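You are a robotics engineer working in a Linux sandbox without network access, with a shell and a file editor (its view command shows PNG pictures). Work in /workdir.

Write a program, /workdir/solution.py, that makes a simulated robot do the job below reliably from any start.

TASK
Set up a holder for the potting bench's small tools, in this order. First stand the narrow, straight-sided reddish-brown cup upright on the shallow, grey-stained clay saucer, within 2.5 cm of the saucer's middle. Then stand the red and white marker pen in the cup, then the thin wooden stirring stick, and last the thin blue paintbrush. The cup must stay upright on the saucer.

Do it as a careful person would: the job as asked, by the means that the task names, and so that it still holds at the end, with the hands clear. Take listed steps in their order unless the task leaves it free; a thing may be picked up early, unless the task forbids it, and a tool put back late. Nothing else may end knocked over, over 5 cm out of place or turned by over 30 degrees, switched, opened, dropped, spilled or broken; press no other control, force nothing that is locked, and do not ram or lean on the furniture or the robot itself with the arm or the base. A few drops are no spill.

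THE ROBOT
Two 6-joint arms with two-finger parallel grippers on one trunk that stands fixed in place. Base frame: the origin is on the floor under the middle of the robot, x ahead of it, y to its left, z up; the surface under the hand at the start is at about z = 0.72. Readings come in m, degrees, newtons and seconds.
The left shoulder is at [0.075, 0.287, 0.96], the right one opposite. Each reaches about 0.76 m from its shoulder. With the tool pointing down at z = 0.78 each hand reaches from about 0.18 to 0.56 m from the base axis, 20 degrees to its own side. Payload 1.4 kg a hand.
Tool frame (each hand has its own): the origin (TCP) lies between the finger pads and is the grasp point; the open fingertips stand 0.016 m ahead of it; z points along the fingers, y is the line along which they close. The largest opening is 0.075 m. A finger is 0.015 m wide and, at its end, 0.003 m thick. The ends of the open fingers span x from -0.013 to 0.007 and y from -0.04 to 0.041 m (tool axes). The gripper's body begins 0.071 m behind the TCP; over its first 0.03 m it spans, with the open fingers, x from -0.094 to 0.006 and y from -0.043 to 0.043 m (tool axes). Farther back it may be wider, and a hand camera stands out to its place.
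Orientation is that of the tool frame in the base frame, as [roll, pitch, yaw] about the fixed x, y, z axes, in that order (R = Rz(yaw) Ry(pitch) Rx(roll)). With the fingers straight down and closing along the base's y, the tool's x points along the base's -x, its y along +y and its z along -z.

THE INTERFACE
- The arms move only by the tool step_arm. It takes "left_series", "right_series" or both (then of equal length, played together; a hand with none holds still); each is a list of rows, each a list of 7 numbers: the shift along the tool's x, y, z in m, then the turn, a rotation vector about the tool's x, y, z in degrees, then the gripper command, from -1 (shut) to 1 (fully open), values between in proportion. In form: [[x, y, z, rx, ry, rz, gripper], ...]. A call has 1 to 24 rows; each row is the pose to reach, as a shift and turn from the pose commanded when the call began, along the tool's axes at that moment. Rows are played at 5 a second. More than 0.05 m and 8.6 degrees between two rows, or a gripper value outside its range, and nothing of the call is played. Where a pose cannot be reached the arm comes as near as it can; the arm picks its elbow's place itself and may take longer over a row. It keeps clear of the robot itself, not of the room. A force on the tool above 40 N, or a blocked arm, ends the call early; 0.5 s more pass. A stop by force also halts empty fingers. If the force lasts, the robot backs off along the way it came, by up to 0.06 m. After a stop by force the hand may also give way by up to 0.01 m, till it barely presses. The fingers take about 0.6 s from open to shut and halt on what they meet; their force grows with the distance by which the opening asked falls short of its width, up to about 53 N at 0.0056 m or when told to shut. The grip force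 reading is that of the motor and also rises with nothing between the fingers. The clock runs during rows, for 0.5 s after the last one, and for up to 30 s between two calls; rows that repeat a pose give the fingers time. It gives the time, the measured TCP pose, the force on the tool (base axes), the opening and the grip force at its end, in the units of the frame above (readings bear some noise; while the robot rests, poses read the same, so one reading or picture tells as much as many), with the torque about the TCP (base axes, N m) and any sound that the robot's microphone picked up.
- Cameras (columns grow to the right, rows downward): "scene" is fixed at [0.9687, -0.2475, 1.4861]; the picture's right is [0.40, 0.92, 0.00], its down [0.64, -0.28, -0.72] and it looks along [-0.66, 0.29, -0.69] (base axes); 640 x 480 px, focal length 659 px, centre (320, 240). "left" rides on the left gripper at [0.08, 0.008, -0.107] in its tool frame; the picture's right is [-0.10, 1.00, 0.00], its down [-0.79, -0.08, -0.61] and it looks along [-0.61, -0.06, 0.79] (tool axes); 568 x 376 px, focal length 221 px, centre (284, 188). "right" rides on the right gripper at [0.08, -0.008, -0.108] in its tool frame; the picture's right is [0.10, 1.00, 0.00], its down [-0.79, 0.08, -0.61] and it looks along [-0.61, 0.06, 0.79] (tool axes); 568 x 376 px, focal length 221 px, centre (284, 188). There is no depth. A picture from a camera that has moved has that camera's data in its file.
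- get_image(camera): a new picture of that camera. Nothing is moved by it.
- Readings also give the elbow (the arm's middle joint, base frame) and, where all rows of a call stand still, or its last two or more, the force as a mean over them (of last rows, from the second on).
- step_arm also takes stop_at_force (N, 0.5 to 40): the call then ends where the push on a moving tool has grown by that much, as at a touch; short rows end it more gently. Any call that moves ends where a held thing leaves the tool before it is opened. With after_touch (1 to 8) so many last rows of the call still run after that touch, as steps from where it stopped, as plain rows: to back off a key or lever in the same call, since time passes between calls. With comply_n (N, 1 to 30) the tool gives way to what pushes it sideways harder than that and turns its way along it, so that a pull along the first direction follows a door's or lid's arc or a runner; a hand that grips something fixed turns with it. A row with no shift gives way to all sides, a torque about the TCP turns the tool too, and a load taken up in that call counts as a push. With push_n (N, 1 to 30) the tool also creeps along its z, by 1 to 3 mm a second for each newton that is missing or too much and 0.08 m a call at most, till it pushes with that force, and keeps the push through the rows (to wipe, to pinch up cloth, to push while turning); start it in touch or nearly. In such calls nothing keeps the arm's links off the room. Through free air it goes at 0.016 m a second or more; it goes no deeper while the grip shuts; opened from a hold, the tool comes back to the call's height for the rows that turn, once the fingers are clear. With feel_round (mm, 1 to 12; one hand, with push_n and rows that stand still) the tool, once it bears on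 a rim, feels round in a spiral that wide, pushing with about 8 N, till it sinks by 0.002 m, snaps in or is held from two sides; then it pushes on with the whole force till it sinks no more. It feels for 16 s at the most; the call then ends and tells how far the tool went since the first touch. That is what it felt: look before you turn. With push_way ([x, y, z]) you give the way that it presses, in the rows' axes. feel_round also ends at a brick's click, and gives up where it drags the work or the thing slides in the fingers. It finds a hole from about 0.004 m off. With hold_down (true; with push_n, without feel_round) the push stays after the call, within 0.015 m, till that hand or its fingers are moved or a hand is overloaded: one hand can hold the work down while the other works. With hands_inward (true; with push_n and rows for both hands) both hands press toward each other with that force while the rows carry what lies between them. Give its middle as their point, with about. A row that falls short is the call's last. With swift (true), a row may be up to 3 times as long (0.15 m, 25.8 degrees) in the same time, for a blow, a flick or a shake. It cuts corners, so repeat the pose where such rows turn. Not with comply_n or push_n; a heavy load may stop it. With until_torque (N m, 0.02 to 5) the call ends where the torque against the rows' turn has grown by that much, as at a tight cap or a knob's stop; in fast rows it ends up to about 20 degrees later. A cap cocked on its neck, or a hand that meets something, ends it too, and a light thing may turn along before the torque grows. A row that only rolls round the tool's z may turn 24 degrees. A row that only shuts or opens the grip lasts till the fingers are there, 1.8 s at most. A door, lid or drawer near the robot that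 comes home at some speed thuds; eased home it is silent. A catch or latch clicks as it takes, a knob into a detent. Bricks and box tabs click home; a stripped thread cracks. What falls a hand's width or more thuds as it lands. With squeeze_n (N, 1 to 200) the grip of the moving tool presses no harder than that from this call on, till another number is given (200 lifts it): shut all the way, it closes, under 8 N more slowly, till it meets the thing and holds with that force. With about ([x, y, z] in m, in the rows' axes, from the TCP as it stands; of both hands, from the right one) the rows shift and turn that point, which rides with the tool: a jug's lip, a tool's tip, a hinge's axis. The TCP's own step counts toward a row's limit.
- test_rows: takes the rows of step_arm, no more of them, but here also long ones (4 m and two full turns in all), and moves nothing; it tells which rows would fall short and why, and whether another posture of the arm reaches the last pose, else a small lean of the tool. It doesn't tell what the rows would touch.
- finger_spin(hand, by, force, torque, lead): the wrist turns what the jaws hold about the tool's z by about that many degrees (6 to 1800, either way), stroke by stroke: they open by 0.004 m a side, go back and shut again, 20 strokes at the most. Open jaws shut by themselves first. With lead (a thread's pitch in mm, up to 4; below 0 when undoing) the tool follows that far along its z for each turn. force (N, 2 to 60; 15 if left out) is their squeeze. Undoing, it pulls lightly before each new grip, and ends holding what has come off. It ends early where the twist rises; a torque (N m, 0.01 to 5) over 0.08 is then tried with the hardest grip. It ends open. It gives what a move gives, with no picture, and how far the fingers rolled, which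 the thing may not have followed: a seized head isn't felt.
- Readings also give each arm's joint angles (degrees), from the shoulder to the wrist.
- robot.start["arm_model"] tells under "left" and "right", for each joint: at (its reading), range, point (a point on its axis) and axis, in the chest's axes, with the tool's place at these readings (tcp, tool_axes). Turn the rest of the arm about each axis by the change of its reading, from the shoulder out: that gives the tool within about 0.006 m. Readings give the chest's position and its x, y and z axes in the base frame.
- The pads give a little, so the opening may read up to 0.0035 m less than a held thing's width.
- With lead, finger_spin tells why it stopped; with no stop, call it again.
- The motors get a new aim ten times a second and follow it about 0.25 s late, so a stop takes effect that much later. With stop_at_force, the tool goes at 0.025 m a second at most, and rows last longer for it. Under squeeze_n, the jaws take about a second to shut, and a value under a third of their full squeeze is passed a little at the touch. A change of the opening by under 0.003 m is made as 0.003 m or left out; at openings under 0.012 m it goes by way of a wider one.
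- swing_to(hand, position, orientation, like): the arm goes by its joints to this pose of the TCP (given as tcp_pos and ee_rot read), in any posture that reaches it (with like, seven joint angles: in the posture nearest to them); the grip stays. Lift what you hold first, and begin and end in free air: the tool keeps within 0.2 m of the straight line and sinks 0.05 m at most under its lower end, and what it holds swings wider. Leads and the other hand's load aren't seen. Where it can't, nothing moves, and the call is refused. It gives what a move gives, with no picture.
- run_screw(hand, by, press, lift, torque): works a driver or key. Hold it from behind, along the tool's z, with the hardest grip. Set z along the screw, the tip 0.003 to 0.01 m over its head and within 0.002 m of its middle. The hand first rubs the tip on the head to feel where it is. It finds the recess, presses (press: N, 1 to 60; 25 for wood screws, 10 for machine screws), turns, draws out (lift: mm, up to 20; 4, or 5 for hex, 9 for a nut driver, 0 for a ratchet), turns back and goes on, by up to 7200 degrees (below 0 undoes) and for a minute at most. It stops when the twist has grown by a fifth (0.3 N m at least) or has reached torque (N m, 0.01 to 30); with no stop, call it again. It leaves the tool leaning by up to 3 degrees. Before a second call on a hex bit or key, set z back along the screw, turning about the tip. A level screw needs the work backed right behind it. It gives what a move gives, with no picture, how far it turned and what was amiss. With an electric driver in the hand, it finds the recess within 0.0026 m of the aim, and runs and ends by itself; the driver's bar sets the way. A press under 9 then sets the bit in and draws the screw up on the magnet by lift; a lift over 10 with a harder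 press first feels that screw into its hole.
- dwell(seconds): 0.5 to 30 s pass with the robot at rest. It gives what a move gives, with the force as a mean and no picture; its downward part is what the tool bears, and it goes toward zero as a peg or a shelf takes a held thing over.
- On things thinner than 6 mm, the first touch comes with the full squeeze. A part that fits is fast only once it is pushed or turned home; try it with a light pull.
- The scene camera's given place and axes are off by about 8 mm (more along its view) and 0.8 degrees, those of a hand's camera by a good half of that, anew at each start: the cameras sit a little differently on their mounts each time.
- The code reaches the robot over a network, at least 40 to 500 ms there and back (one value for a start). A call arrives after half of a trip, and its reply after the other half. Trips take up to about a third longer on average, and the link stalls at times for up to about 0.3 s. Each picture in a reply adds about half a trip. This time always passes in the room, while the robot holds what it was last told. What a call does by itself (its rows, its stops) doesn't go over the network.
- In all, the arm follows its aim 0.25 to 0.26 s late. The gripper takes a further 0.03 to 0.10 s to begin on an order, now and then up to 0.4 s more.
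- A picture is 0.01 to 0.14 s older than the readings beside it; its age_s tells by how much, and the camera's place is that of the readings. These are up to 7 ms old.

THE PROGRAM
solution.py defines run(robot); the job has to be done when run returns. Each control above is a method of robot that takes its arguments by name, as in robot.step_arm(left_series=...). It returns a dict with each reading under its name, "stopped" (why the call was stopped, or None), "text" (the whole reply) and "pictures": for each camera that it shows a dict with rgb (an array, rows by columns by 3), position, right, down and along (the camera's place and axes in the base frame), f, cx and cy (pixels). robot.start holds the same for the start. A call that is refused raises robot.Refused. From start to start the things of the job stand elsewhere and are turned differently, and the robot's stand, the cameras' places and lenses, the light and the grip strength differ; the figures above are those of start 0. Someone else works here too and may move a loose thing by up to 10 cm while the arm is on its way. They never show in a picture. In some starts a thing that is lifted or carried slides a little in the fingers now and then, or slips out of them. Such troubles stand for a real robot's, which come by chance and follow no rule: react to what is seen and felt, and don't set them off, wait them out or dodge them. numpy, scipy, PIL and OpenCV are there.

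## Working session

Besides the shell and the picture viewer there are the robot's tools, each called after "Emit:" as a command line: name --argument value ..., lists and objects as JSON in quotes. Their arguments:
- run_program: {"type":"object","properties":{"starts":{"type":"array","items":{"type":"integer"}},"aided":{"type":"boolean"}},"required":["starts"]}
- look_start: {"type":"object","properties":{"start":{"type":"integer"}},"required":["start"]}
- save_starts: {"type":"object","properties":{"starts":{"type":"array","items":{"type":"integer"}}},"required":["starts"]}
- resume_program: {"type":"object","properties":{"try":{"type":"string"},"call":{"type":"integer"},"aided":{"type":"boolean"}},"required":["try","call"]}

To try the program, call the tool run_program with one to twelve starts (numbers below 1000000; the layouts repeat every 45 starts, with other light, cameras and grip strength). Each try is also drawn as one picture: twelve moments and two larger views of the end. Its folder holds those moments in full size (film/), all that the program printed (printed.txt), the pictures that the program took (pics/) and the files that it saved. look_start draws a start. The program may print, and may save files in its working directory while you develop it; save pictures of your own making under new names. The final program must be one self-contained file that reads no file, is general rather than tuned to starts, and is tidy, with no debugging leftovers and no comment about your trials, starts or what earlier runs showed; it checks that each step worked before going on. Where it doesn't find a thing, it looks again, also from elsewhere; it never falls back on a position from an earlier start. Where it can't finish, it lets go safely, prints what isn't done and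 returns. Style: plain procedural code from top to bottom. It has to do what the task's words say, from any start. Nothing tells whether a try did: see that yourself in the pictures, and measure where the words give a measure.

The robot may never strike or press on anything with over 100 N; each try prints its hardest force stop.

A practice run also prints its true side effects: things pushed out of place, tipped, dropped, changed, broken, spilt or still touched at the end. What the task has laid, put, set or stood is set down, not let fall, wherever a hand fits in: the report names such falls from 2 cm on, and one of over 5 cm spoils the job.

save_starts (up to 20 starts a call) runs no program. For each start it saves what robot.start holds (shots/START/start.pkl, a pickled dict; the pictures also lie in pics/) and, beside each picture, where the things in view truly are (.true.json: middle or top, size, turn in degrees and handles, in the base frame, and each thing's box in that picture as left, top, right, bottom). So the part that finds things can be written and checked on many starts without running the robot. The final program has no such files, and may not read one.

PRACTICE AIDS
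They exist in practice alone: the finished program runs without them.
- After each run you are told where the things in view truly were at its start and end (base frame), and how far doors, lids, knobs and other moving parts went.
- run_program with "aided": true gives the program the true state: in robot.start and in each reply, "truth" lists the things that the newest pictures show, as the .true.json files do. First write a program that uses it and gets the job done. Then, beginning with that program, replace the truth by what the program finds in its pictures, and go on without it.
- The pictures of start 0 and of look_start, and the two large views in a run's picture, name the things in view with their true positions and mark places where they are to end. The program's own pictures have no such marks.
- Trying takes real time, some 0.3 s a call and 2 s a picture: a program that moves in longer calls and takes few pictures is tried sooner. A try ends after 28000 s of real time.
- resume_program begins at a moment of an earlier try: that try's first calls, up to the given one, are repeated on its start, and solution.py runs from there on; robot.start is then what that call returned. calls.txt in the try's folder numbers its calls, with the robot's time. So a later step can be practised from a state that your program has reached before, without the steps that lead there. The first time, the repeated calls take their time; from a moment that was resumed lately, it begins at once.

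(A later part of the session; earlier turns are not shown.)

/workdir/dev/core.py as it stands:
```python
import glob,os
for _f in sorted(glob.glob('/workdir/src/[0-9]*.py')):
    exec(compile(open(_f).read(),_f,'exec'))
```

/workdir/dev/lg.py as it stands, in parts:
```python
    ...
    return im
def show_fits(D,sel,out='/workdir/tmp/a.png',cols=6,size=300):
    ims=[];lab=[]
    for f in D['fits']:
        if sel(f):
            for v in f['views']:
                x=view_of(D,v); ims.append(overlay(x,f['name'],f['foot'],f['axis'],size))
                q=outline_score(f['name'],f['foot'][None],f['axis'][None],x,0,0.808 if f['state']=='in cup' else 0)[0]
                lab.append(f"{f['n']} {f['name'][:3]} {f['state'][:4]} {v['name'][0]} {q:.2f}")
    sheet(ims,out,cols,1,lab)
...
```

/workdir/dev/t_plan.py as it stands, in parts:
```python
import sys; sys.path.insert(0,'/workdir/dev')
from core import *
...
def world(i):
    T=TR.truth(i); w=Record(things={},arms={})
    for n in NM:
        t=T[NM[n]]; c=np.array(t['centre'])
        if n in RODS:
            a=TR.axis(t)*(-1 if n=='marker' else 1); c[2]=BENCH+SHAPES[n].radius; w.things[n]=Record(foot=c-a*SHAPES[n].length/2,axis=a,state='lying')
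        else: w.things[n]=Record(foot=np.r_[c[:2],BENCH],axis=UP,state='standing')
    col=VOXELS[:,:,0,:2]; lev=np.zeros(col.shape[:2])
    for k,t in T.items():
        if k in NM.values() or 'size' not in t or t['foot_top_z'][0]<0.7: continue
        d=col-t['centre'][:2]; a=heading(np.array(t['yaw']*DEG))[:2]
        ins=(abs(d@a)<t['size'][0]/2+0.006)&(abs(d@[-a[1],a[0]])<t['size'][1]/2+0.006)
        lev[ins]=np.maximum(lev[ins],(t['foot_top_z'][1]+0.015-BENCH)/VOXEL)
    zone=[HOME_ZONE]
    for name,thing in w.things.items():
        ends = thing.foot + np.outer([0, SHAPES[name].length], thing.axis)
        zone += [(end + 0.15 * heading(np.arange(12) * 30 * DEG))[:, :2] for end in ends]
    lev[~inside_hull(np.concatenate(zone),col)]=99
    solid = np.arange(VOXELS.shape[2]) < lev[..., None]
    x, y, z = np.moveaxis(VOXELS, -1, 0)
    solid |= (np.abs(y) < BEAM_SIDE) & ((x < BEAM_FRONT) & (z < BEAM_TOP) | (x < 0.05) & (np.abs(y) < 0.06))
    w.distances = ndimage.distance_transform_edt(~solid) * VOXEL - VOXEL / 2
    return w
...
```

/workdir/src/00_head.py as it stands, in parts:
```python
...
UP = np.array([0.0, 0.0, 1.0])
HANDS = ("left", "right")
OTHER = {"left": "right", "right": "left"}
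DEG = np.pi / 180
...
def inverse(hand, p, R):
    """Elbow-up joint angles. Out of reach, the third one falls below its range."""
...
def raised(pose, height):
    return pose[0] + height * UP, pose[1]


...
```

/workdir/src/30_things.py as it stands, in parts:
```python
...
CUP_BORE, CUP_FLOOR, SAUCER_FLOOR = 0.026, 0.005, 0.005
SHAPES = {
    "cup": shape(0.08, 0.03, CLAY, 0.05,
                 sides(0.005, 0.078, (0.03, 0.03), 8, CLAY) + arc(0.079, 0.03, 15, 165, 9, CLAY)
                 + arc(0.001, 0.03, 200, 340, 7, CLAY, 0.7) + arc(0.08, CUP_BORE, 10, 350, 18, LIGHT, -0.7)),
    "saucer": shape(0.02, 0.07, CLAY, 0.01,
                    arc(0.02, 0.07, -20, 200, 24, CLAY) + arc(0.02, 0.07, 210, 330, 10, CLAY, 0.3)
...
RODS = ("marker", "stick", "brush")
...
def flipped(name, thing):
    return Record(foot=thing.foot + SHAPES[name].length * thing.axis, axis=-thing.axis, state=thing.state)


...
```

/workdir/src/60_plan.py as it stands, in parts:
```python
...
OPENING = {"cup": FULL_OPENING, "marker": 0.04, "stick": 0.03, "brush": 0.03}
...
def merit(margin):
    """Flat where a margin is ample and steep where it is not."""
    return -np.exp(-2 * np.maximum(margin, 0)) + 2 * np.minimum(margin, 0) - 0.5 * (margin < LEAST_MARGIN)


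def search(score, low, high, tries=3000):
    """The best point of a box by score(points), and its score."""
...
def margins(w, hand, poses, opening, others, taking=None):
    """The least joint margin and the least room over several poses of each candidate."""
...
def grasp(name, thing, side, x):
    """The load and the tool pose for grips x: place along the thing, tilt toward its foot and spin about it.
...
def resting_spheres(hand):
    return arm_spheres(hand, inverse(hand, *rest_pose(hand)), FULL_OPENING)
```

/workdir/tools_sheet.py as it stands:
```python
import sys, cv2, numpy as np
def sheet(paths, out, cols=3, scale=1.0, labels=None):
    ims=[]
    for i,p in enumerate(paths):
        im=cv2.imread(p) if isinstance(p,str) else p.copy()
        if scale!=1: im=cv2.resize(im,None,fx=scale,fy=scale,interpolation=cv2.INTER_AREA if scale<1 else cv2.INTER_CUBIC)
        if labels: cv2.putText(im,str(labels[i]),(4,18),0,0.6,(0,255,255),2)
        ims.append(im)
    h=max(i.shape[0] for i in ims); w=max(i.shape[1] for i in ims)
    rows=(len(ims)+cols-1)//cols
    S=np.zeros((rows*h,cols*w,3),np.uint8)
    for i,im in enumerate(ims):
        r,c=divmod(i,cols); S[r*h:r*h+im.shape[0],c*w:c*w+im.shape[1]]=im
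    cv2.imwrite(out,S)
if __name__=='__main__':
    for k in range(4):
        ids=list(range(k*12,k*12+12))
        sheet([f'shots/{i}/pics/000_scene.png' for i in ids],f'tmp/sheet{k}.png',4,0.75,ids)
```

```bash
cd /workdir; (OMP_NUM_THREADS=1 python3 dev/t_plan.py 0 23 > tmp/p1.txt &  OMP_NUM_THREADS=1 python3 dev/t_plan.py 23 45 > tmp/p2.txt; wait); cat tmp/p1.txt tmp/p2.txt | cut -c1-170
```

```text
0 cup    r  1 0 v-0.03 line0.00 s60 tilt45 spin-61 [2.33 1.97 3.04 2.94] [ 22  55  75  43 -45  80] [34 57 75  3  9 -9] [0 0 0 0] 2.1s
0 marker r  1 0 v0.05 line0.10 s120 tilt7 spin-1 [1.88 2.87 2.7  2.11] [ 41  61  71  53  -5 -40] [ 44  49 101 -45 -36  15] [-5  4  3 -3] 4.9s
0 stick  l -1 1 v-1.19 line-1.02 s168 tilt24 spin3 [3.86 2.61 1.01 3.04] [ -6  51  89  22 -17  36] [-45  58  69  41  66  97] [14  9  8 14] 3.2s
0 brush  l  1 0 v-0.96 line-0.94 s185 tilt8 spin-0 [2.57 2.43 2.6  2.76] [-38  52  90  42  -7 -63] [-15  31 119 -49 -35   8] [10 14 10 11] 3.4s
1 cup    l  1 0 v-0.00 line0.00 s60 tilt53 spin1 [3.62 3.85 4.33 4.13] [-12  50  84   9   7 -10] [-46  44  95   4   0   0] [0 0 0 0] 2.5s
1 marker r -1 1 v-0.65 line0.07 s107 tilt13 spin-5 [1.13 0.62 1.01 1.31] [17 72 47 48 -1 25] [ 55  50 102  28 -67 -89] [-6  5  5 -3] 2.8s
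1 stick  l  1 0 v-0.60 line-0.59 s163 tilt6 spin-0 [3.03 2.63 2.32 4.3 ] [-19  45 104  34  -6 -63] [-41  30 126 -52 -19   0] [-14  -9  -5 -14] 5.4s
1 brush  r  1 0 v-1.28 line-0.94 s135 tilt20 spin-1 [1.55 1.02 0.99 2.16] [ 16  60  77  40 -20 -95] [ 28  16 149 -55  13  -3] [ 8 15  8 13] 2.8s
2 cup    r  1 0 v-0.01 line0.00 s60 tilt46 spin-46 [2.75 2.87 2.59 3.14] [ 24  50  85  27 -41  63] [28 60 69  8  0  0] [0 0 0 0] 1.7s
2 marker r  1 1 v0.07 line0.10 s117 tilt18 spin-0 [1.95 2.4  3.8  3.73] [ 45  36 128  16 -18 -89] [ 32  47  92 -23 -22  16] [-5  3  3 -2] 5.1s
2 stick  l -1 1 v-1.39 line-1.07 s135 tilt33 spin3 [3.28 1.91 0.67 2.55] [-10  59  77  18 -20  29] [-45  74  42  40  58 108] [15  9  4 15] 3.0s
2 brush  l  1 0 v-0.98 line-0.94 s177 tilt8 spin0 [1.95 2.66 2.51 2.33] [-61  60  73  52   6  51] [-29  42 103 -46  -8   0] [-10 -14  -8 -13] 2.6s
3 cup    l  1 0 v-0.02 line0.00 s60 tilt43 spin-28 [2.21 2.44 4.17 2.72] [-28  64  62   6   0   0] [-19  38 112 -14  19 -19] [0 0 0 0] 1.7s
3 marker r  1 1 v-0.03 line0.08 s124 tilt-1 spin1 [1.59 1.97 2.28 1.71] [25 69 53 57  0 40] [ 46  61  81 -44  -5   5] [-7 -2  5  2] 4.0s
3 stick FAIL no grip on the stick is within reach and clear of other things
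3 brush  l  1 0 v-0.83 line-0.81 s147 tilt19 spin0 [2.52 2.55 2.63 4.81] [ -1  50  99  42 -15 -54] [-26  25 127 -37  36 -17] [  4 -16   4 -14] 2.5s
4 cup    r  1 0 v-0.03 line0.00 s60 tilt42 spin17 [2.09 2.29 3.69 2.57] [17 66 61  6  0  0] [37 53 84 -5  0  0] [0 0 0 0] 1.7s
4 marker r  1 1 v0.04 line0.10 s111 tilt12 spin0 [1.83 1.9  2.91 2.35] [ 56  42 113  26 -12 -91] [ 44  47 102 -38 -33  19] [-5  4  3 -3] 5.7s
4 stick  l -1 1 v-0.79 line-0.64 s135 tilt32 spin1 [4.18 2.1  1.07 2.23] [ -7  51  92  11 -19  33] [-48  59  65  50  55 101] [-12 -11  -6 -13] 3.3s
4 brush  l  1 0 v-0.98 line-0.97 s185 tilt21 spin-0 [3.11 2.36 3.16 4.43] [ -8  41 119  26 -21 -71] [-18  23 118 -27 -29  14] [10 14  7 13] 3.2s
5 cup    r  1 0 v-0.06 line0.00 s60 tilt40 spin28 [1.77 1.94 4.42 2.22] [28 69 56  5  0  0] [ 40  42 109 -20  11  -9] [0 0 0 0] 2.6s
5 marker r  1 0 v0.09 line0.10 s123 tilt10 spin-0 [2.91 3.17 2.79 2.78] [ 36  45 105  36  -8 -54] [ 51  36 120 -45 -32  14] [-6  0  4  0] 4.9s
5 stick  l  1 0 v-0.64 line-0.59 s148 tilt3 spin-0 [2.25 2.27 1.98 2.49] [-9 56 80 47 -1 -9] [-47  27 136 -57  43 -12] [ -8 -15   4 -14] 3.6s
5 brush  l  1 0 v-1.13 line-0.98 s146 tilt3 spin2 [1.94 1.44 1.55 2.4 ] [-67  62  68  52   3  34] [-47  29 139 -65  48  -9] [-5 16  3 15] 2.3s
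6 cup    r  1 0 v-0.01 line0.00 s60 tilt51 spin-56 [2.97 2.95 3.17 3.52] [ 20  45  91  33 -38  73] [42 54 78 10 -2  2] [0 0 0 0] 2.5s
6 marker r  1 1 v0.08 line0.10 s112 tilt20 spin-0 [2.4  2.49 3.48 3.13] [ 54  51  97  35 -20 -82] [ 47  41 108 -35 -25  19] [-3  5  2 -3] 5.7s
6 stick  l -1 1 v-0.84 line-0.73 s154 tilt31 spin3 [4.17 1.8  1.62 3.03] [-10  45 105   5 -19  29] [-49  44  91  40  56  92] [-14  -9 -14  -3] 3.6s
6 brush  r  1 0 v-1.00 line-0.96 s150 tilt20 spin-1 [2.81 1.75 3.05 4.12] [ 21  35 133  19  19  73] [ 39  31 115 -35   9  -3] [-16  -6 -14  -5] 3.3s
7 cup    r  1 0 v-0.00 line0.00 s60 tilt49 spin-35 [3.13 3.34 4.7  3.62] [  7  54  77  16 -26  35] [ 27  43 100  -3  -5   6] [0 0 0 0] 2.0s
7 marker FAIL no grip on the marker is within reach and clear of other things
7 stick  l -1 1 v-0.41 line-0.25 s129 tilt32 spin-1 [4.01 2.06 1.04 2.06] [-17  54  87  10 -14  25] [ -22   68   50   45  -54 -101] [ 6  0 -4 -1] 3.1s
7 brush  l  1 0 v-0.51 line-0.47 s160 tilt5 spin-1 [1.82 3.27 2.25 3.6 ] [-29  64  64  53  -4 -56] [-27  44 107 -53 -41   5] [-1 14 -1 12] 2.3s
8 cup    r  1 0 v-0.03 line0.00 s60 tilt42 spin18 [2.08 2.27 4.22 2.55] [18 66 60  6  0  0] [ 39  49  92  -7  15 -14] [0 0 0 0] 2.2s
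8 marker r  1 0 v0.06 line0.10 s116 tilt13 spin-0 [1.89 2.99 2.75 2.37] [ 53  59  76  53 -10 -50] [ 50  42 113 -46 -35  19] [-4  5  2 -4] 5.9s
8 stick  l -1 1 v-0.93 line-0.78 s148 tilt33 spin-1 [4.38 1.3  1.43 2.35] [-12  44 108  -1 -16  29] [-48  47  88  41  58  96] [11 11 11  8] 3.4s
8 brush  r  1 0 v-1.56 line-1.20 s149 tilt-1 spin-5 [3.29 0.96 1.25 2.43] [ 24  35 122  28  -3  69] [ 48  40 121 -65 -11  -4] [-18  -3 -14   8] 2.9s
9 cup    r  1 0 v-0.01 line0.00 s59 tilt49 spin2 [2.73 2.8  4.35 3.48] [ 20  58  71  11 -11  13] [ 37  40 105  -3 -17  20] [0 0 0 0] 2.5s
9 marker r  1 0 v0.03 line0.10 s114 tilt17 spin-1 [2.29 1.54 2.24 3.13] [ 30  50  99  46  -9 -29] [ 26  31 128 -45  19  -1] [-6  1  4 -1] 4.8s
9 stick  l -1 1 v-0.78 line-0.60 s151 tilt33 spin2 [4.01 1.91 1.   3.14] [ -5  49  96   9 -22  34] [ -18   56   68   50  -56 -103] [-3 16  3 14] 3.1s
9 brush  l  1 0 v-0.95 line-0.94 s185 tilt16 spin0 [2.94 2.79 2.9  4.11] [-19  47 103  34 -15 -74] [-48  25 120 -37  28 -11] [ -5 -16  -4 -14] 2.9s
10 cup    r  1 0 v-0.00 line0.00 s60 tilt52 spin-39 [3.43 3.75 4.79 4.04] [ 11  51  82  21 -28  43] [ 35  40 103   0 -10  13] [0 0 0 0] 2.8s
10 marker r  1 1 v0.04 line0.10 s121 tilt24 spin-0 [1.59 2.14 3.23 4.3 ] [ 39  40 123  15 -24 -94] [ 39  28 119 -20 -28  23] [-6  2  4 -2] 4.9s
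10 stick  l -1 1 v-0.96 line-0.82 s161 tilt29 spin-2 [4.51 2.46 1.16 1.83] [-12  43 107   4 -14  30] [ -20   56   71   44  -63 -101] [-12 -12 -11 -10] 3.3s
10 brush FAIL no grip on the brush is within reach and clear of other things
11 cup    r  1 0 v-0.05 line0.00 s60 tilt67 spin69 [3.12 1.7  2.14 4.3 ] [ 14  42  94  30  19 -52] [36 57 65 35  0  0] [0 0 0 0] 2.4s
11 marker r  1 1 v0.07 line0.10 s119 tilt16 spin-0 [2.04 2.19 3.09 3.42] [39 52 94 50  5 18] [ 43  36 116 -37 -29  18] [-5  3  3 -2] 6.2s
11 stick  l -1 1 v-0.79 line-0.67 s129 tilt28 spin2 [3.75 2.62 1.28 1.92] [ -8  54  84  20 -18  33] [-15  59  73  43 -63 -99] [-11 -12  -8 -12] 3.1s
11 brush  l  1 0 v-1.05 line-1.02 s166 tilt10 spin-0 [1.9  3.17 2.23 3.99] [-15  61  73  52  -9 -54] [-44  30 127 -54  40  -7] [ 5 16  4 15] 2.6s
12 cup    r  1 0 v-0.10 line0.00 s60 tilt38 spin18 [1.8  1.7  1.92 1.98] [18 69 56  3  0  0] [45 68 58  3  0  0] [0 0 0 0] 1.7s
12 marker r  1 1 v-0.09 line0.06 s124 tilt-1 spin0 [1.47 1.7  2.32 1.5 ] [25 70 51 58  0  2] [ 53  63  79 -43 -42  12] [-7  4  4 -3] 4.4s
12 stick  l -1 1 v-1.39 line-0.94 s159 tilt33 spin2 [3.86 0.48 1.46 4.54] [  0  54  86  17 -24  40] [-36  45  90  39  60  92] [ 9 14  1 15] 3.3s
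12 brush  r  1 0 v-1.07 line-0.96 s170 tilt1 spin2 [2.39 1.34 2.04 3.26] [ 65  55  82  44   1 -31] [ 35  61  78 -50  43   0] [ 8 15  6 14] 2.8s
13 cup    r  1 0 v-0.49 line0.00 s60 tilt32 spin24 [0.82 0.83 4.3  1.11] [24 79 40  3  0  0] [ 40  54  92 -23   4  -3] [0 0 0 0] 2.2s
13 marker l  1 0 v0.05 line0.10 s105 tilt16 spin0 [1.73 2.25 2.82 2.78] [-35  52  92  35 -16 -92] [-34  34 122 -38  33 -12] [-6  2  4 -2] 6.0s
13 stick  l -1 1 v-0.73 line-0.62 s138 tilt29 spin-1 [3.34 2.47 1.26 1.89] [ -3  57  78  22 -18  38] [ -5  55  77  44 -61 -99] [ -9 -14  -4 -14] 3.7s
13 brush  l  1 0 v-1.10 line-0.98 s135 tilt6 spin-2 [2.65 1.35 1.93 2.73] [-62  49  94  40   5  71] [-10  35 128 -59 -44   8] [ 2 17  6 13] 3.6s
14 cup    r  1 0 v-0.00 line0.00 s60 tilt51 spin6 [3.07 3.19 4.79 3.77] [13 55 76 10 -5  6] [ 36  41 103  -3  -5   6] [0 0 0 0] 2.2s
14 marker r  1 1 v0.03 line0.10 s114 tilt12 spin0 [1.61 1.93 2.62 2.77] [12 62 71 57  7 35] [ 44  34 125 -45 -36  18] [-6  3  4 -2] 4.9s
14 stick  l -1 1 v-1.00 line-0.76 s140 tilt33 spin-2 [4.47 1.91 1.21 1.11] [-13  44 107  -1 -15  29] [-16  53  76  44 -55 -99] [ 2 16  2 14] 3.5s
14 brush  l  1 0 v-1.19 line-1.16 s140 tilt21 spin-0 [2.37 2.02 2.6  4.1 ] [-51  61  76  46 -21 -82] [-28  29 125 -43 -35  12] [-12 -13 -13  -9] 2.9s
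15 cup    r  1 0 v-0.01 line0.00 s60 tilt45 spin-15 [2.65 2.76 3.77 3.04] [ 14  60  69  10 -20  21] [35 51 86 -2  4 -4] [0 0 0 0] 1.7s
15 marker r  1 1 v0.07 line0.10 s124 tilt16 spin-0 [2.3  2.06 3.5  3.59] [ 31  49 101  45  -7 -23] [ 40  40 108 -35 -23  16] [-5  4  3 -2] 4.9s
15 stick  l -1 1 v-0.94 line-0.73 s134 tilt33 spin2 [4.06 1.91 1.19 1.32] [ -7  51  92  11 -21  33] [ -12   60   65   46  -58 -100] [ -7 -15  -6 -13] 3.3s
15 brush  r  1 0 v-1.51 line-1.44 s149 tilt4 spin1 [1.58 3.5  1.95 2.92] [50 65 63 57  1 -6] [ 49  43 113 -58 -45   5] [-17  -6 -16  -5] 3.2s
16 cup    r  1 0 v-0.14 line0.00 s60 tilt37 spin15 [1.38 1.5  4.09 1.78] [15 73 49  4  0  0] [ 35  53  89 -15   7  -5] [0 0 0 0] 1.9s
16 marker r  1 1 v0.08 line0.10 s120 tilt12 spin-0 [2.32 3.05 3.43 3.07] [ 53  51  93  45  -7 -35] [ 41  45 102 -36 -22  11] [-6  1  4 -1] 5.0s
16 stick  l -1 1 v-0.82 line-0.64 s132 tilt33 spin-3 [4.35 1.91 1.13 2.75] [ -8  50  96   5 -17  33] [-47  61  62  50  54 100] [ -5 -15  -1 -14] 2.9s
16 brush  r  1 0 v-1.01 line-0.97 s141 tilt19 spin1 [1.77 2.56 2.87 3.91] [23 68 62 55 18 75] [ 38  40 109 -43   1  -1] [ 0 17 -3 15] 2.6s
17 cup    l  1 0 v-0.00 line0.00 s60 tilt50 spin15 [4.22 3.48 3.2  3.75] [-15  40 105   0  19 -24] [-35  54  78   9  -1   1] [0 0 0 0] 2.3s
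17 marker r -1 1 v-0.12 line0.06 s124 tilt32 spin2 [1.67 2.04 1.12 2.72] [  6  69  53  40  27 -59] [ 46  63  58  51 -51 -99] [-4  4  3 -2] 3.5s
17 stick  l  1 0 v-0.61 line-0.60 s163 tilt4 spin0 [3.07 2.81 2.82 4.18] [-19  44 105  33  -4 -64] [-27  40 107 -45 -34   4] [-15  -8  -7 -13] 5.5s
17 brush  r  1 0 v-1.09 line-0.98 s159 tilt3 spin1 [1.29 2.98 2.02 3.66] [-2 71 49 61  2 29] [ 41  36 121 -58 -42   8] [-13 -11  -7 -13] 2.0s
18 cup    r  1 0 v-0.01 line0.00 s60 tilt49 spin-43 [2.9  3.23 2.86 3.51] [ 28  50  83  30 -38  64] [42 57 73  9  0  0] [0 0 0 0] 2.9s
18 marker r -1 0 v-0.42 line0.03 s101 tilt18 spin1 [3.19 1.07 0.87 0.93] [ 33  31 127  10 -13  46] [  58   76   49   34  -64 -102] [-3  9 -1 -7] 4.4s
18 stick  l -1 1 v-1.03 line-0.77 s142 tilt33 spin3 [3.96 1.91 1.3  1.08] [ -6  51  93  11 -23  33] [ -6  47  84  46 -51 -96] [-16   4 -14  -4] 3.6s
18 brush  l  1 0 v-1.41 line-1.04 s137 tilt-2 spin0 [2.76 0.63 1.32 2.3 ] [-63  49  92  38  -2  77] [-11  36 132 -68 -51   9] [-18   3 -14  -7] 2.9s
19 cup    r  1 0 v-0.51 line0.00 s60 tilt32 spin39 [0.83 0.8  3.46 1.08] [ 20  79  40   4  16 -10] [ 33  42 117 -36 -14   9] [0 0 0 0] 1.8s
19 marker r -1 0 v-0.02 line0.07 s120 tilt22 spin-0 [2.72 2.3  1.33 2.94] [ 22  29 134  -5  -4   9] [ 47  61  69  44 -59 -95] [-4  5  3 -3] 3.9s
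19 stick  l -1 1 v-1.01 line-0.79 s160 tilt28 spin4 [3.25 2.55 0.98 3.18] [ -9  58  77  24 -19  32] [ -20   64   58   44  -65 -103] [-11 -12 -12  -7] 2.9s
19 brush  l  1 0 v-0.99 line-0.96 s181 tilt15 spin-1 [2.73 1.87 3.38 4.23] [-24  53  91  39 -15 -77] [-46  31 111 -34  27 -10] [-14  -9 -13  -8] 2.8s
20 cup    r  1 0 v-0.42 line0.00 s60 tilt33 spin22 [0.89 0.92 4.23 1.2 ] [22 78 41  3  0  0] [ 33  54  91 -22   0   0] [0 0 0 0] 1.5s
20 marker r  1 1 v0.08 line0.10 s122 tilt8 spin-0 [2.38 3.31 3.15 2.66] [ 43  50  93  44  -3 -18] [ 39  48  99 -39 -30  13] [-6  2  4 -2] 4.9s
20 stick  l -1 1 v-0.95 line-0.80 s125 tilt33 spin1 [4.15 1.91 1.1  2.31] [ -8  52  91  10 -20  32] [-47  67  53  47  56 101] [ -7 -15  -9 -11] 3.1s
20 brush  r  1 0 v-1.01 line-0.97 s161 tilt9 spin-1 [1.81 3.05 2.39 3.48] [ 55  64  65  54  -9 -65] [ 29  38 112 -50  12  -2] [ -9 -14  -8 -13] 3.1s
21 cup    r  1 0 v-0.00 line0.00 s59 tilt52 spin-33 [3.35 3.53 4.78 3.89] [  9  52  80  17 -24  35] [ 28  40 103  -1  -6   7] [0 0 0 0] 1.9s
21 marker r  1 0 v0.09 line0.10 s119 tilt18 spin0 [2.91 2.63 2.96 4.01] [ 36  35 131  23 -16 -61] [ 35  30 121 -30 -32  19] [-6  1  4 -1] 5.1s
21 stick  l -1 1 v-1.06 line-0.77 s153 tilt29 spin-2 [4.25 2.51 0.68 2.22] [-16  51  91  12 -12  26] [ -23   67   52   45  -62 -108] [ -2 -16  -3 -13] 3.1s
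21 brush  r  1 0 v-1.18 line-1.14 s185 tilt5 spin-0 [1.83 2.74 2.02 4.22] [48 61 71 53  1 11] [ 40  24 134 -58 -42   6] [-10 -14  -7 -14] 2.9s
22 cup    r  1 0 v-0.00 line0.00 s60 tilt49 spin2 [4.06 3.31 3.03 3.56] [ 25  48  90   3 -15  18] [ 43  55  75  10 -13  15] [0 0 0 0] 2.3s
22 marker l  1 0 v0.03 line0.10 s100 tilt12 spin-0 [1.91 1.8  2.66 2.2 ] [-64  55  86  40  12  89] [-17  36 124 -44 -36  15] [-4  5  3 -4] 6.3s
22 stick  l -1 1 v-1.19 line-0.80 s138 tilt33 spin3 [3.98 1.91 0.95 0.89] [ -6  51  92  12 -22  33] [  -6   49   83   39  -53 -103] [ 8 13  9  9] 3.4s
22 brush  l  1 0 v-0.97 line-0.95 s164 tilt19 spin0 [2.76 2.16 2.6  4.33] [-23  45 108  31 -18 -77] [-17  21 128 -35 -35  13] [-15  -8 -13  -7] 3.0s
23 cup    l  1 0 v-0.41 line0.00 s60 tilt33 spin-25 [0.91 0.94 3.89 1.21] [-22  78  41   3  -2   1] [-27  43 112 -30 -22  15] [0 0 0 0] 1.9s
23 marker r -1 1 v-0.16 line-0.00 s117 tilt28 spin3 [2.58 1.98 1.31 1.79] [ 25  29 136 -11  12 -29] [ 52  64  60  48 -52 -95] [-4  7  4 -4] 5.1s
23 stick  l -1 1 v-0.89 line-0.75 s149 tilt29 spin-3 [3.7  2.49 1.2  3.41] [ -3  55  83  18 -17  39] [-12  57  69  46 -59 -99] [12 11 11  8] 3.3s
23 brush  l  1 0 v-1.05 line-1.03 s158 tilt18 spin-1 [2.24 2.64 2.72 4.1 ] [-10  53  92  47 -14 -47] [-44  26 124 -38  35 -16] [-16  -7 -15  -3] 2.9s
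24 cup    r  1 0 v-0.11 line0.00 s60 tilt38 spin25 [1.52 1.66 3.33 1.93] [25 71 52  5  0  0] [38 58 78 -8  0  0] [0 0 0 0] 1.8s
24 marker l  1 0 v-0.03 line0.10 s114 tilt30 spin1 [1.46 1.36 3.95 4.74] [-66  75  52  49  30  96] [-30  36 103 -11  20 -10] [-4  5  3 -3] 4.2s
24 stick  l -1 1 v-0.93 line-0.73 s147 tilt33 spin1 [3.72 1.91 1.07 1.39] [ -1  55  83  17 -23  38] [  -5   59   62   50  -54 -101] [10 13 11  9] 2.7s
24 brush  r  1 0 v-1.09 line-0.99 s166 tilt4 spin-2 [1.85 2.36 1.69 3.65] [ 59  64  64  53  -5 -45] [ 37  42 111 -57   4   1] [-15  -8 -13  -8] 2.5s
25 cup    r  1 0 v-0.01 line0.00 s60 tilt52 spin-52 [3.1  3.32 3.23 4.04] [ 20  45  90  31 -36  68] [34 53 79 11  0  0] [0 0 0 0] 2.2s
25 marker r  1 1 v0.08 line0.10 s122 tilt13 spin-0 [2.53 2.41 3.2  3.09] [ 26  47 103  42   7  32] [ 40  41 110 -40 -29  16] [-5  4  3 -2] 5.4s
25 stick  l -1 1 v-0.96 line-0.65 s148 tilt27 spin-5 [4.72 2.7  0.95 1.64] [-15  45 104   5  -9  29] [-51  62  60  48  60 103] [-11 -11  -7 -12] 3.0s
25 brush  l  1 0 v-1.03 line-1.01 s176 tilt21 spin-1 [2.53 2.38 2.76 4.88] [-59  55  89  43  20  72] [-28  26 121 -38 -16   4] [ -8 -15 -10 -11] 3.0s
26 cup    r  1 0 v-0.14 line0.00 s60 tilt37 spin13 [1.39 1.51 3.68 1.78] [13 73 49  4  0  0] [ 29  56  83 -12   8  -6] [0 0 0 0] 1.2s
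26 marker l  1 0 v-0.11 line0.08 s103 tilt5 spin-3 [1.7  1.27 2.43 1.62] [-35  69  54  54  -5 -92] [-28  49 104 -47  -5   2] [-6  4  4 -4] 4.3s
26 stick  l -1 1 v-1.21 line-1.01 s125 tilt28 spin-1 [2.76 2.54 0.83 2.61] [-12  62  69  24 -14  30] [-45  72  48  38  62 106] [15  8  8 13] 3.0s
26 brush  r  1 0 v-0.96 line-0.94 s166 tilt9 spin0 [2.17 3.13 2.73 3.62] [ 53  53  88  48  -2 -11] [ 23  40 108 -45  25  -5] [-11 -13  -9 -12] 3.3s
27 cup    l  1 0 v-0.02 line0.00 s60 tilt43 spin-79 [2.44 2.42 3.56 2.7 ] [-43  62  66  11 -25  26] [-11  33 122 -13 -28  30] [0 0 0 0] 2.4s
27 marker l -1 0 v0.03 line0.09 s106 tilt30 spin-0 [3.87 1.95 1.77 2.19] [-39  45 102  14 -24  51] [-40  48  96  35  55  83] [ 3 -6  0  5] 5.3s
27 stick FAIL no grip on the stick is within reach and clear of other things
27 brush  r  1 0 v-0.89 line-0.81 s180 tilt3 spin1 [1.8  1.69 2.3  2.66] [63 62 67 54  0 -7] [ 58  44 102 -50 -36   4] [-15  -6 -13  -6] 2.9s
28 cup    r  1 0 v-0.01 line0.00 s59 tilt47 spin-35 [2.93 2.94 3.32 3.22] [ 13  56  74  18 -31  39] [30 54 79  3  0  0] [0 0 0 0] 1.8s
28 marker r  1 0 v0.09 line0.10 s124 tilt13 spin-0 [2.91 2.98 3.44 3.3 ] [ 46  46 104  36 -12 -63] [ 35  43 104 -36 -26  15] [-5  4  3 -2] 5.0s
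28 stick  l -1 1 v-1.19 line-0.98 s162 tilt23 spin4 [2.72 2.53 1.1  1.75] [-10  61  69  33 -16  32] [-50  65  57  40  64 100] [ -9 -14 -14  -3] 2.9s
28 brush  r  1 0 v-1.06 line-0.98 s142 tilt0 spin1 [1.76 2.76 1.73 2.3 ] [47 66 60 54  1 16] [ 42  48 108 -60 -49   5] [-13 -11  -9 -13] 2.6s
29 cup    r  1 0 v-0.03 line0.00 s60 tilt42 spin-3 [3.31 2.33 2.17 2.61] [ 25  56  78   1 -20  19] [37 64 62  7  7 -6] [0 0 0 0] 1.6s
29 marker l  1 0 v0.00 line0.10 s100 tilt15 spin-0 [1.66 1.51 2.92 2.44] [-29  57  81  40 -15 -93] [-17  39 117 -42 -21  11] [-4  4  2 -4] 5.3s
29 stick  l -1 1 v-1.17 line-0.95 s138 tilt28 spin5 [2.71 2.31 1.37 1.68] [ -2  62  69  32 -22  38] [-39  61  66  43  60  97] [14  3 11 10] 3.0s
29 brush  l  1 0 v-1.09 line-0.95 s135 tilt9 spin-2 [2.08 1.13 2.21 2.91] [-64  55  83  49   4  38] [-35  37 122 -55  37  -8] [-15  -9 -11 -10] 2.5s
30 cup    r  1 0 v-0.03 line0.00 s60 tilt42 spin21 [2.25 2.14 3.71 2.54] [12 64 63  5  7 -7] [39 53 84 -6  1 -1] [0 0 0 0] 2.2s
30 marker l -1 1 v-0.03 line0.08 s105 tilt31 spin1 [2.73 2.18 1.3  2.14] [-49  63  69  18   5 -10] [-47  62  73  43  62  99] [-3  5 -1 -3] 4.5s
30 stick  l -1 1 v-0.78 line-0.72 s142 tilt28 spin-1 [3.16 2.58 1.53 3.08] [-11  59  75  22 -14  31] [-45  50  82  43  54  92] [-17  -3 -13   7] 3.1s
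30 brush  r  1 0 v-1.02 line-0.97 s174 tilt6 spin-0 [1.78 2.26 2.45 4.56] [ 61  63  67  54  -4 -48] [ 30  39 110 -50  36  -4] [-17  -2 -15  -1] 2.6s
31 cup    r  1 0 v-0.00 line0.00 s60 tilt49 spin-22 [3.08 3.29 4.43 3.57] [ 19  55  76  16 -25  33] [37 45 96 -2  2 -3] [0 0 0 0] 2.3s
31 marker r  1 0 v0.08 line0.10 s118 tilt17 spin-0 [2.38 2.59 2.9  3.15] [ 48  47 105  44  -5 -17] [ 29  36 118 -42  26  -3] [-6  1  4  0] 5.2s
31 stick  l -1 1 v-0.93 line-0.69 s148 tilt27 spin5 [3.83 2.35 1.16 2.11] [ -6  53  85  23 -20  34] [ -13   54   80   38  -65 -100] [ -3 -15  -1 -13] 3.2s
31 brush FAIL no grip on the brush is within reach and clear of other things
32 cup    r  1 0 v-0.01 line0.00 s59 tilt50 spin-36 [3.38 2.72 3.02 3.56] [ 18  48  88  17 -31  46] [48 55 75  9  4 -4] [0 0 0 0] 2.2s
32 marker r  1 0 v0.05 line0.10 s117 tilt8 spin1 [1.75 3.2  2.54 2.45] [24 63 67 55  6 46] [ 50  44 109 -47  -9   4] [-6 -3  4  2] 4.8s
32 stick  l -1 1 v-0.69 line-0.59 s158 tilt22 spin1 [3.72 1.61 1.42 3.32] [ -8  53  86  24 -14  35] [-46  41  98  40  60  93] [  1 -17  10 -11] 3.2s
32 brush  r  1 0 v-1.08 line-0.94 s145 tilt5 spin2 [3.16 1.2  2.14 2.31] [ 56  39 114  31  -3 -52] [ 60  46 107 -54 -39   7] [-10  14  -7  13] 3.1s
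33 cup    r  1 0 v-0.12 line0.00 s60 tilt37 spin15 [1.44 1.57 4.32 1.84] [15 72 50  5  0  0] [ 23  42 110 -23  17 -13] [0 0 0 0] 1.7s
33 marker r  1 0 v0.07 line0.10 s115 tilt12 spin-0 [2.43 2.22 2.89 2.82] [ 23  48  99  43  -5 -23] [ 36  36 119 -42 -32  14] [-6  1  4  0] 4.1s
33 stick  l -1 1 v-0.99 line-0.71 s150 tilt26 spin1 [3.05 2.79 0.66 2.72] [-11  59  74  25 -15  31] [ -19   67   52   47  -62 -108] [-3 16 -2 14] 3.4s
33 brush FAIL no grip on the brush is within reach and clear of other things
34 cup    r  1 0 v-0.52 line0.00 s60 tilt32 spin25 [0.79 0.8  4.05 1.08] [25 79 40  3  0  0] [ 35  56  88 -21   5  -3] [0 0 0 0] 1.5s
34 marker l -1 0 v-0.14 line0.04 s117 tilt33 spin-2 [3.61 1.91 1.04 2.07] [-48  57  81  12  15 -20] [  -9   66   55   51  -54 -102] [-3  2  0 -1] 3.9s
34 stick  l -1 1 v-1.09 line-0.95 s148 tilt28 spin-1 [3.52 2.55 1.07 2.97] [ -3  56  80  21 -18  39] [-43  62  62  45  63 102] [ 6 16  5 14] 2.6s
34 brush  l  1 0 v-1.25 line-1.21 s157 tilt15 spin2 [2.19 2.75 2.66 4.48] [  0  44 109  30 -15 -85] [-17  31 122 -48 -30   5] [-17  -5 -16  -1] 2.4s
35 cup    r  1 0 v-0.04 line0.00 s52 tilt47 spin-48 [2.04 2.28 3.44 2.22] [ 17  63  61  34 -39  58] [35 55 81  2  4 -4] [0 0 0 0] 1.7s
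35 marker r  1 1 v0.09 line0.10 s124 tilt12 spin-0 [2.51 3.08 3.49 3.33] [ 49  55  84  43 -12 -79] [ 42  43 104 -36 -25  13] [-6  1  4 -1] 5.2s
35 stick  l -1 1 v-0.79 line-0.66 s125 tilt31 spin-2 [3.38 2.13 1.17 2.37] [ -4  58  78  18 -19  37] [-48  62  62  48  56 100] [ -6 -15  -2 -13] 3.2s
35 brush  l  1 0 v-0.99 line-0.98 s156 tilt18 spin-0 [3.15 2.65 2.79 4.79] [-18  44 110  32 -17 -68] [-22  30 120 -43 -28   8] [ -1 -17  -2 -15] 2.8s
36 cup    r  1 0 v-0.00 line0.00 s60 tilt51 spin-8 [3.52 3.55 3.49 3.82] [ 13  52  82   9 -13  17] [34 51 82  8 -8 10] [0 0 0 0] 1.6s
36 marker r  1 1 v0.07 line0.10 s109 tilt14 spin-0 [2.14 2.59 3.15 2.59] [ 38  55  86  48 -10 -46] [ 39  41 111 -40 -30  18] [-5  4  3 -3] 4.8s
36 stick  l -1 1 v-1.07 line-0.87 s125 tilt33 spin4 [3.81 1.91 1.22 1.72] [-15  55  84  12 -18  24] [-51  63  60  48  54  99] [-16  -7 -15  -3] 3.3s
36 brush  l  1 0 v-1.17 line-1.14 s163 tilt7 spin1 [2.48 2.85 2.25 2.49] [-59  55  83  43   7  68] [-24  37 117 -54 -34   4] [-16  -8 -14  -8] 3.5s
37 cup    r  1 0 v-0.00 line0.00 s60 tilt57 spin-42 [4.06 4.31 3.88 4.71] [-28  46  91  11  -8  12] [ -2  30 117  10  24 -43] [0 0 0 0] 2.0s
37 marker r  1 1 v0.06 line0.10 s112 tilt23 spin-0 [3.2  1.91 2.   3.73] [ 13  39 127  28 -18 -50] [ 17  17 143 -32 -44  36] [ 1  6 -1 -4] 4.4s
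37 stick  r -1 0 v-0.90 line-0.66 s158 tilt23 spin4 [1.15 2.72 1.5  4.96] [ -10   72   47   62   24 -101] [ 28  31 115  31 -59 -89] [-15   7 -14  -3] 3.6s
37 brush FAIL no grip on the brush is within reach and clear of other things
38 cup    r  1 0 v-0.04 line0.00 s60 tilt42 spin19 [1.96 2.25 4.51 2.52] [19 67 59  7  0  0] [ 33  47  96 -11   5  -4] [0 0 0 0] 1.9s
38 marker l -1 1 v-0.15 line0.05 s115 tilt33 spin2 [2.06 1.84 1.   2.03] [-50  68  59  22  11 -21] [ -15   65   56   52  -51 -102] [-1  5  2 -2] 3.8s
38 stick  l -1 1 v-0.85 line-0.74 s160 tilt27 spin1 [3.29 2.73 1.31 2.04] [-10  57  77  23 -16  32] [-51  54  72  44  59  97] [-16  -6 -15   1] 3.2s
38 brush  r  1 0 v-0.99 line-0.96 s146 tilt11 spin1 [2.51 2.78 2.54 3.21] [34 49 97 42  7 35] [ 26  35 120 -50  30  -8] [-17  -4 -15  -1] 2.3s
39 cup    r  1 0 v-0.13 line0.00 s60 tilt37 spin11 [2.43 1.56 1.48 1.84] [17 65 64 -3 -5  4] [34 71 51  5 -1  0] [0 0 0 0] 1.3s
39 marker r  1 1 v0.03 line0.10 s122 tilt6 spin-1 [1.94 1.7  2.92 2.28] [30 58 77 52 -1 -2] [ 40  61  75 -32 -30  12] [-5  3  4 -2] 4.5s
39 stick  l -1 1 v-1.24 line-1.05 s129 tilt26 spin-3 [3.04 2.86 0.98 3.49] [ -5  59  73  25 -14  37] [-38  68  51  45  56 101] [-16  -9 -16   3] 2.4s
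39 brush  r  1 0 v-1.24 line-1.19 s175 tilt17 spin0 [1.57 2.68 2.75 4.67] [ 59  58  81  40 -17 -94] [ 34  52  76 -22  -1   2] [13 12 12 10] 2.9s
40 cup    r  1 0 v-0.02 line0.00 s60 tilt47 spin-22 [2.39 2.33 4.85 3.27] [ 21  60  66  19 -28  35] [ 33  42 102  -7   5  -6] [0 0 0 0] 2.3s
40 marker r  1 0 v0.09 line0.10 s117 tilt13 spin-0 [2.9  2.98 2.95 3.18] [ 43  44 109  36 -10 -50] [ 42  35 119 -39 -32  15] [-6  0  4  0] 5.2s
40 stick  l -1 1 v-1.01 line-0.86 s132 tilt29 spin1 [3.11 2.42 1.33 1.37] [ -3  59  74  24 -20  38] [-17  59  72  39 -61 -98] [  1 -16  -3 -14] 3.1s
40 brush  l  1 0 v-1.05 line-0.97 s180 tilt8 spin-2 [1.66 3.23 2.55 2.36] [ -5  64  66  56  -6 -32] [-46  29 123 -50  30  -8] [ -5 -16  -1 -15] 1.8s
41 cup    r  1 0 v-0.10 line0.00 s60 tilt38 spin21 [1.57 1.71 3.75 1.99] [21 71 52  5  0  0] [ 44  55  84 -11   0   0] [0 0 0 0] 2.0s
41 marker r  1 1 v-0.05 line0.10 s100 tilt9 spin2 [1.91 1.25 3.19 1.73] [ 42  28 139  14  -8 -89] [ 37  51  97 -38  30 -12] [-1 -7  1  5] 4.8s
41 stick  l -1 1 v-0.90 line-0.73 s125 tilt28 spin1 [2.55 1.15 1.54 2.02] [-12  63  66  27 -16  29] [-43  51  86  38  59  92] [15 -7 15 -1] 3.3s
41 brush  r  1 0 v-0.97 line-0.94 s136 tilt11 spin0 [1.9  3.16 2.75 2.95] [24 58 78 52  6 35] [ 34  48 100 -45  34  -9] [16 -3 15 -2] 1.9s
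42 cup    r  1 0 v-0.04 line0.00 s60 tilt41 spin16 [1.95 2.13 4.18 2.41] [16 67 58  6  0  0] [ 34  50  91 -10   0   0] [0 0 0 0] 1.6s
42 marker r -1 1 v-0.23 line0.01 s111 tilt16 spin3 [4.13 1.83 0.92 1.89] [ 22  39 113  14   8 -40] [  51   73   53   40  -65 -100] [-7  5 -2 -7] 3.6s
42 stick  l -1 1 v-0.86 line-0.66 s130 tilt32 spin-2 [3.35 2.06 1.08 1.42] [-12  58  78  16 -16  30] [ -13   63   61   49  -57 -102] [-15  -5 -13  -6] 2.8s
42 brush  l  1 0 v-1.05 line-1.01 s137 tilt15 spin0 [2.93 1.67 2.65 3.51] [-61  48 100  36  14  71] [-21  37 118 -48 -26   9] [13 11 11 10] 2.9s
43 cup    r  1 0 v-0.02 line0.00 s60 tilt43 spin-22 [2.43 2.42 3.01 2.73] [ 21  61  66  15 -30  33] [38 58 74  1  0  0] [0 0 0 0] 1.7s
43 marker r  1 1 v0.00 line0.09 s123 tilt-0 spin0 [1.67 2.35 2.38 1.71] [28 67 57 56  0 28] [ 47  54  96 -49 -40  11] [-7  2  5 -2] 4.7s
43 stick  l -1 1 v-1.29 line-0.73 s141 tilt26 spin9 [2.18 1.83 1.15 1.25] [ -1  65  61  39 -24  39] [  -4   59   69   44  -62 -100] [ 1 15  3 12] 3.0s
43 brush  l -1 0 v-1.17 line-1.07 s167 tilt33 spin-1 [3.14 1.91 1.36 3.79] [-37  33 128   9  31 -68] [-44  51  78  40  61  96] [10 14  1 15] 2.6s
44 cup    r  1 0 v-0.09 line0.00 s60 tilt38 spin14 [1.61 1.75 4.64 2.03] [14 70 53  5  0  0] [ 31  47 100 -18   5  -4] [0 0 0 0] 1.8s
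44 marker r  1 1 v0.01 line0.09 s116 tilt7 spin-1 [2.3  1.46 2.84 2.35] [ 21  52  89  46  -3 -14] [ 41  43 111 -45 -34  11] [-6 -1  4 -1] 3.8s
44 stick  l -1 1 v-1.04 line-0.86 s125 tilt29 spin-4 [3.08 2.39 1.22 2.04] [-13  60  74  19 -12  30] [-50  64  62  45  61 100] [ 2 15  1 15] 3.0s
44 brush  r  1 0 v-0.98 line-0.95 s148 tilt24 spin-1 [2.04 2.18 3.3  4.28] [ 60  62  76  51 -22 -66] [ 27  30 114 -27  18  -9] [ -3 -17  -2 -15] 3.3s
```

```bash
cd /workdir; cat > dev/t_fail.py <<'E'
import sys; sys.path.insert(0,'/workdir/dev'); sys.path.insert(0,'/workdir')
from t_plan import *
from tools_sheet import sheet
cases=[(3,'stick'),(7,'marker'),(10,'brush'),(27,'stick'),(31,'brush'),(33,'brush'),(37,'brush')]
ims=[];lab=[]
for i,n in cases:
    w=world(i)
    w.things['cup']=Record(foot=w.things['saucer'].foot+SAUCER_FLOOR*UP,axis=UP,state='standing')
    for o in RODS[:RODS.index(n)]: w.things[o]=Record(foot=np.zeros(3),axis=UP,state='held')
    th=w.things[n]; L=SHAPES[n].length
    print(i,n,'foot',th.foot,'head',th.foot+L*th.axis,'saucer',w.things['saucer'].foot)
    for hand,side,flip in product(HANDS,(1,-1),(False,True)):
        src=flipped(n,th) if flip else th; o=resting_spheres(OTHER[hand])
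        def J(x):
            load,pose=grasp(n,src,side,x); r=margins(w,hand,[pose,raised(pose,0.05)],OPENING[n],o,n); return merit(r).sum(0),r
        x,v=search(lambda x:J(x)[0],[L*0.55,-0.6,-0.3],[L-0.005,0.7,0.3])
        r=J(x[None])[1][:,0]
        if r.min()>0: print('   ',hand,side,flip,'s%.0f tilt%.0f spin%.0f'%(x[0]*1000,x[1]/DEG,x[2]/DEG),r,(inverse(hand,*grasp(n,src,side,x)[1])/DEG).round())
    im=cv2.imread(f'shots/{i}/pics/000_scene.png'); ims.append(im); lab.append(f'{i} {n}')
sheet(ims,'tmp/a.png',3,0.75,lab)
E
python3 dev/t_fail.py
```

```text
3 stick foot [0.55 0.27 0.72] head [0.68 0.14 0.72] saucer [0.54 0.18 0.72]
    left 1 False s160 tilt-34 spin10 [1.5  1.11] [-12.  73.  50.  24. -10.  32.]
    left -1 True s176 tilt40 spin12 [3.01 0.73] [  6.  55.  86.  18. -37.  40.]
7 marker foot [ 0.24 -0.29  0.73] head [ 0.37 -0.27  0.73] saucer [ 0.52 -0.07  0.72]
    right 1 False s95 tilt-16 spin-17 [2.36 0.71] [ 16.  27. 140.  -0. -19.   5.]
    right -1 True s130 tilt-23 spin17 [2.46 0.68] [ 13.  44. 120.  42. -13.  14.]
10 brush foot [0.33 0.06 0.72] head [ 0.19 -0.11  0.72] saucer [ 0.47 -0.03  0.72]
    left 1 False s124 tilt-27 spin-9 [2.96 2.65] [-53.  46.  99.  35. -28.  72.]
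    left 1 True s220 tilt15 spin-0 [2.5  2.88] [-28.  43. 110.  29. -15. -81.]
    left -1 False s124 tilt-26 spin-0 [1.48 2.06] [-42.  45. 113.  19. -25. -96.]
    left -1 True s187 tilt3 spin4 [2.86 3.51] [-52.  44. 103.  36.  -4.  75.]
    right 1 True s220 tilt-18 spin7 [4.09 3.46] [51. 48. 95. 18.  7. -0.]
    right -1 False s124 tilt-6 spin-17 [2.53 2.54] [46. 49. 97. 42. 16. -9.]
27 stick foot [0.52 0.23 0.72] head [0.64 0.11 0.72] saucer [0.48 0.16 0.72]
    left 1 False s128 tilt-29 spin-1 [2.16 1.9 ] [-13.  66.  60.  28. -16.  28.]
    left -1 True s100 tilt27 spin17 [1.56 0.6 ] [ -6.  70.  52.  45. -29.  31.]
31 brush foot [0.31 0.15 0.72] head [ 0.19 -0.04  0.72] saucer [0.48 0.03 0.72]
    left 1 False s124 tilt-26 spin-15 [2.85 2.75] [-45.  41. 111.  36. -28.  75.]
    left 1 True s220 tilt11 spin-0 [2.88 3.14] [-17.  35. 126.  22. -11. -75.]
    left -1 False s124 tilt-25 spin-0 [1.83 2.1 ] [-33.  38. 130.  12. -25. -91.]
    left -1 True s190 tilt-2 spin11 [2.77 3.16] [-46.  40. 114.  37.  -0.  76.]
    right 1 True s217 tilt-23 spin13 [3.64 3.06] [56. 55. 82. 19. 13.  3.]
    right -1 False s124 tilt-3 spin-17 [2.28 2.16] [55. 57. 81. 47. 17. -5.]
33 brush foot [ 0.4  -0.05  0.72] head [ 0.17 -0.05  0.72] saucer [ 0.52 -0.06  0.72]
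    left 1 False s124 tilt-10 spin-17 [0.14 1.1 ] [-64.  62.  70.  68.  -1. 116.]
    left 1 True s218 tilt-21 spin-6 [3.9  3.48] [-47.  52.  88.  22.  11. -46.]
    left -1 False s124 tilt-19 spin14 [2.42 1.95] [-45.  59.  81.  45. -23. -41.]
    left -1 True s142 tilt-9 spin17 [0.19 1.25] [-66.  58.  79.  55.  15. 115.]
    right 1 True s219 tilt-19 spin2 [4.33 3.65] [ 37.  42. 107.  14. -10.  37.]
    right -1 False s124 tilt-20 spin-8 [2.49 2.13] [36. 51. 98. 43. 18. 33.]
    right -1 True s127 tilt-10 spin-17 [0.   0.25] [  61.   43.  112.   36.  -17. -118.]
37 brush foot [ 0.34 -0.11  0.72] head [ 0.13 -0.19  0.72] saucer [ 0.46 -0.28  0.72]
    left 1 False s124 tilt-34 spin-2 [1.27 0.77] [-63.  68.  56.  62. -34.  98.]
    left 1 True s220 tilt4 spin-14 [3.19 2.92] [-49.  58.  77.  33.  -8. -70.]
    left -1 False s124 tilt-31 spin3 [1.7  1.19] [-55.  73.  55.  57. -30. -74.]
    left -1 True s196 tilt-1 spin-9 [1.54 2.17] [-64.  56.  81.  35.  -0.  95.]
    right 1 True s220 tilt-2 spin10 [3.57 3.32] [ 28.  41. 111.  25.   9.   7.]
    right -1 False s124 tilt-26 spin-14 [2.26 1.33] [ 28.  48. 111.  46.  16.   0.]
```

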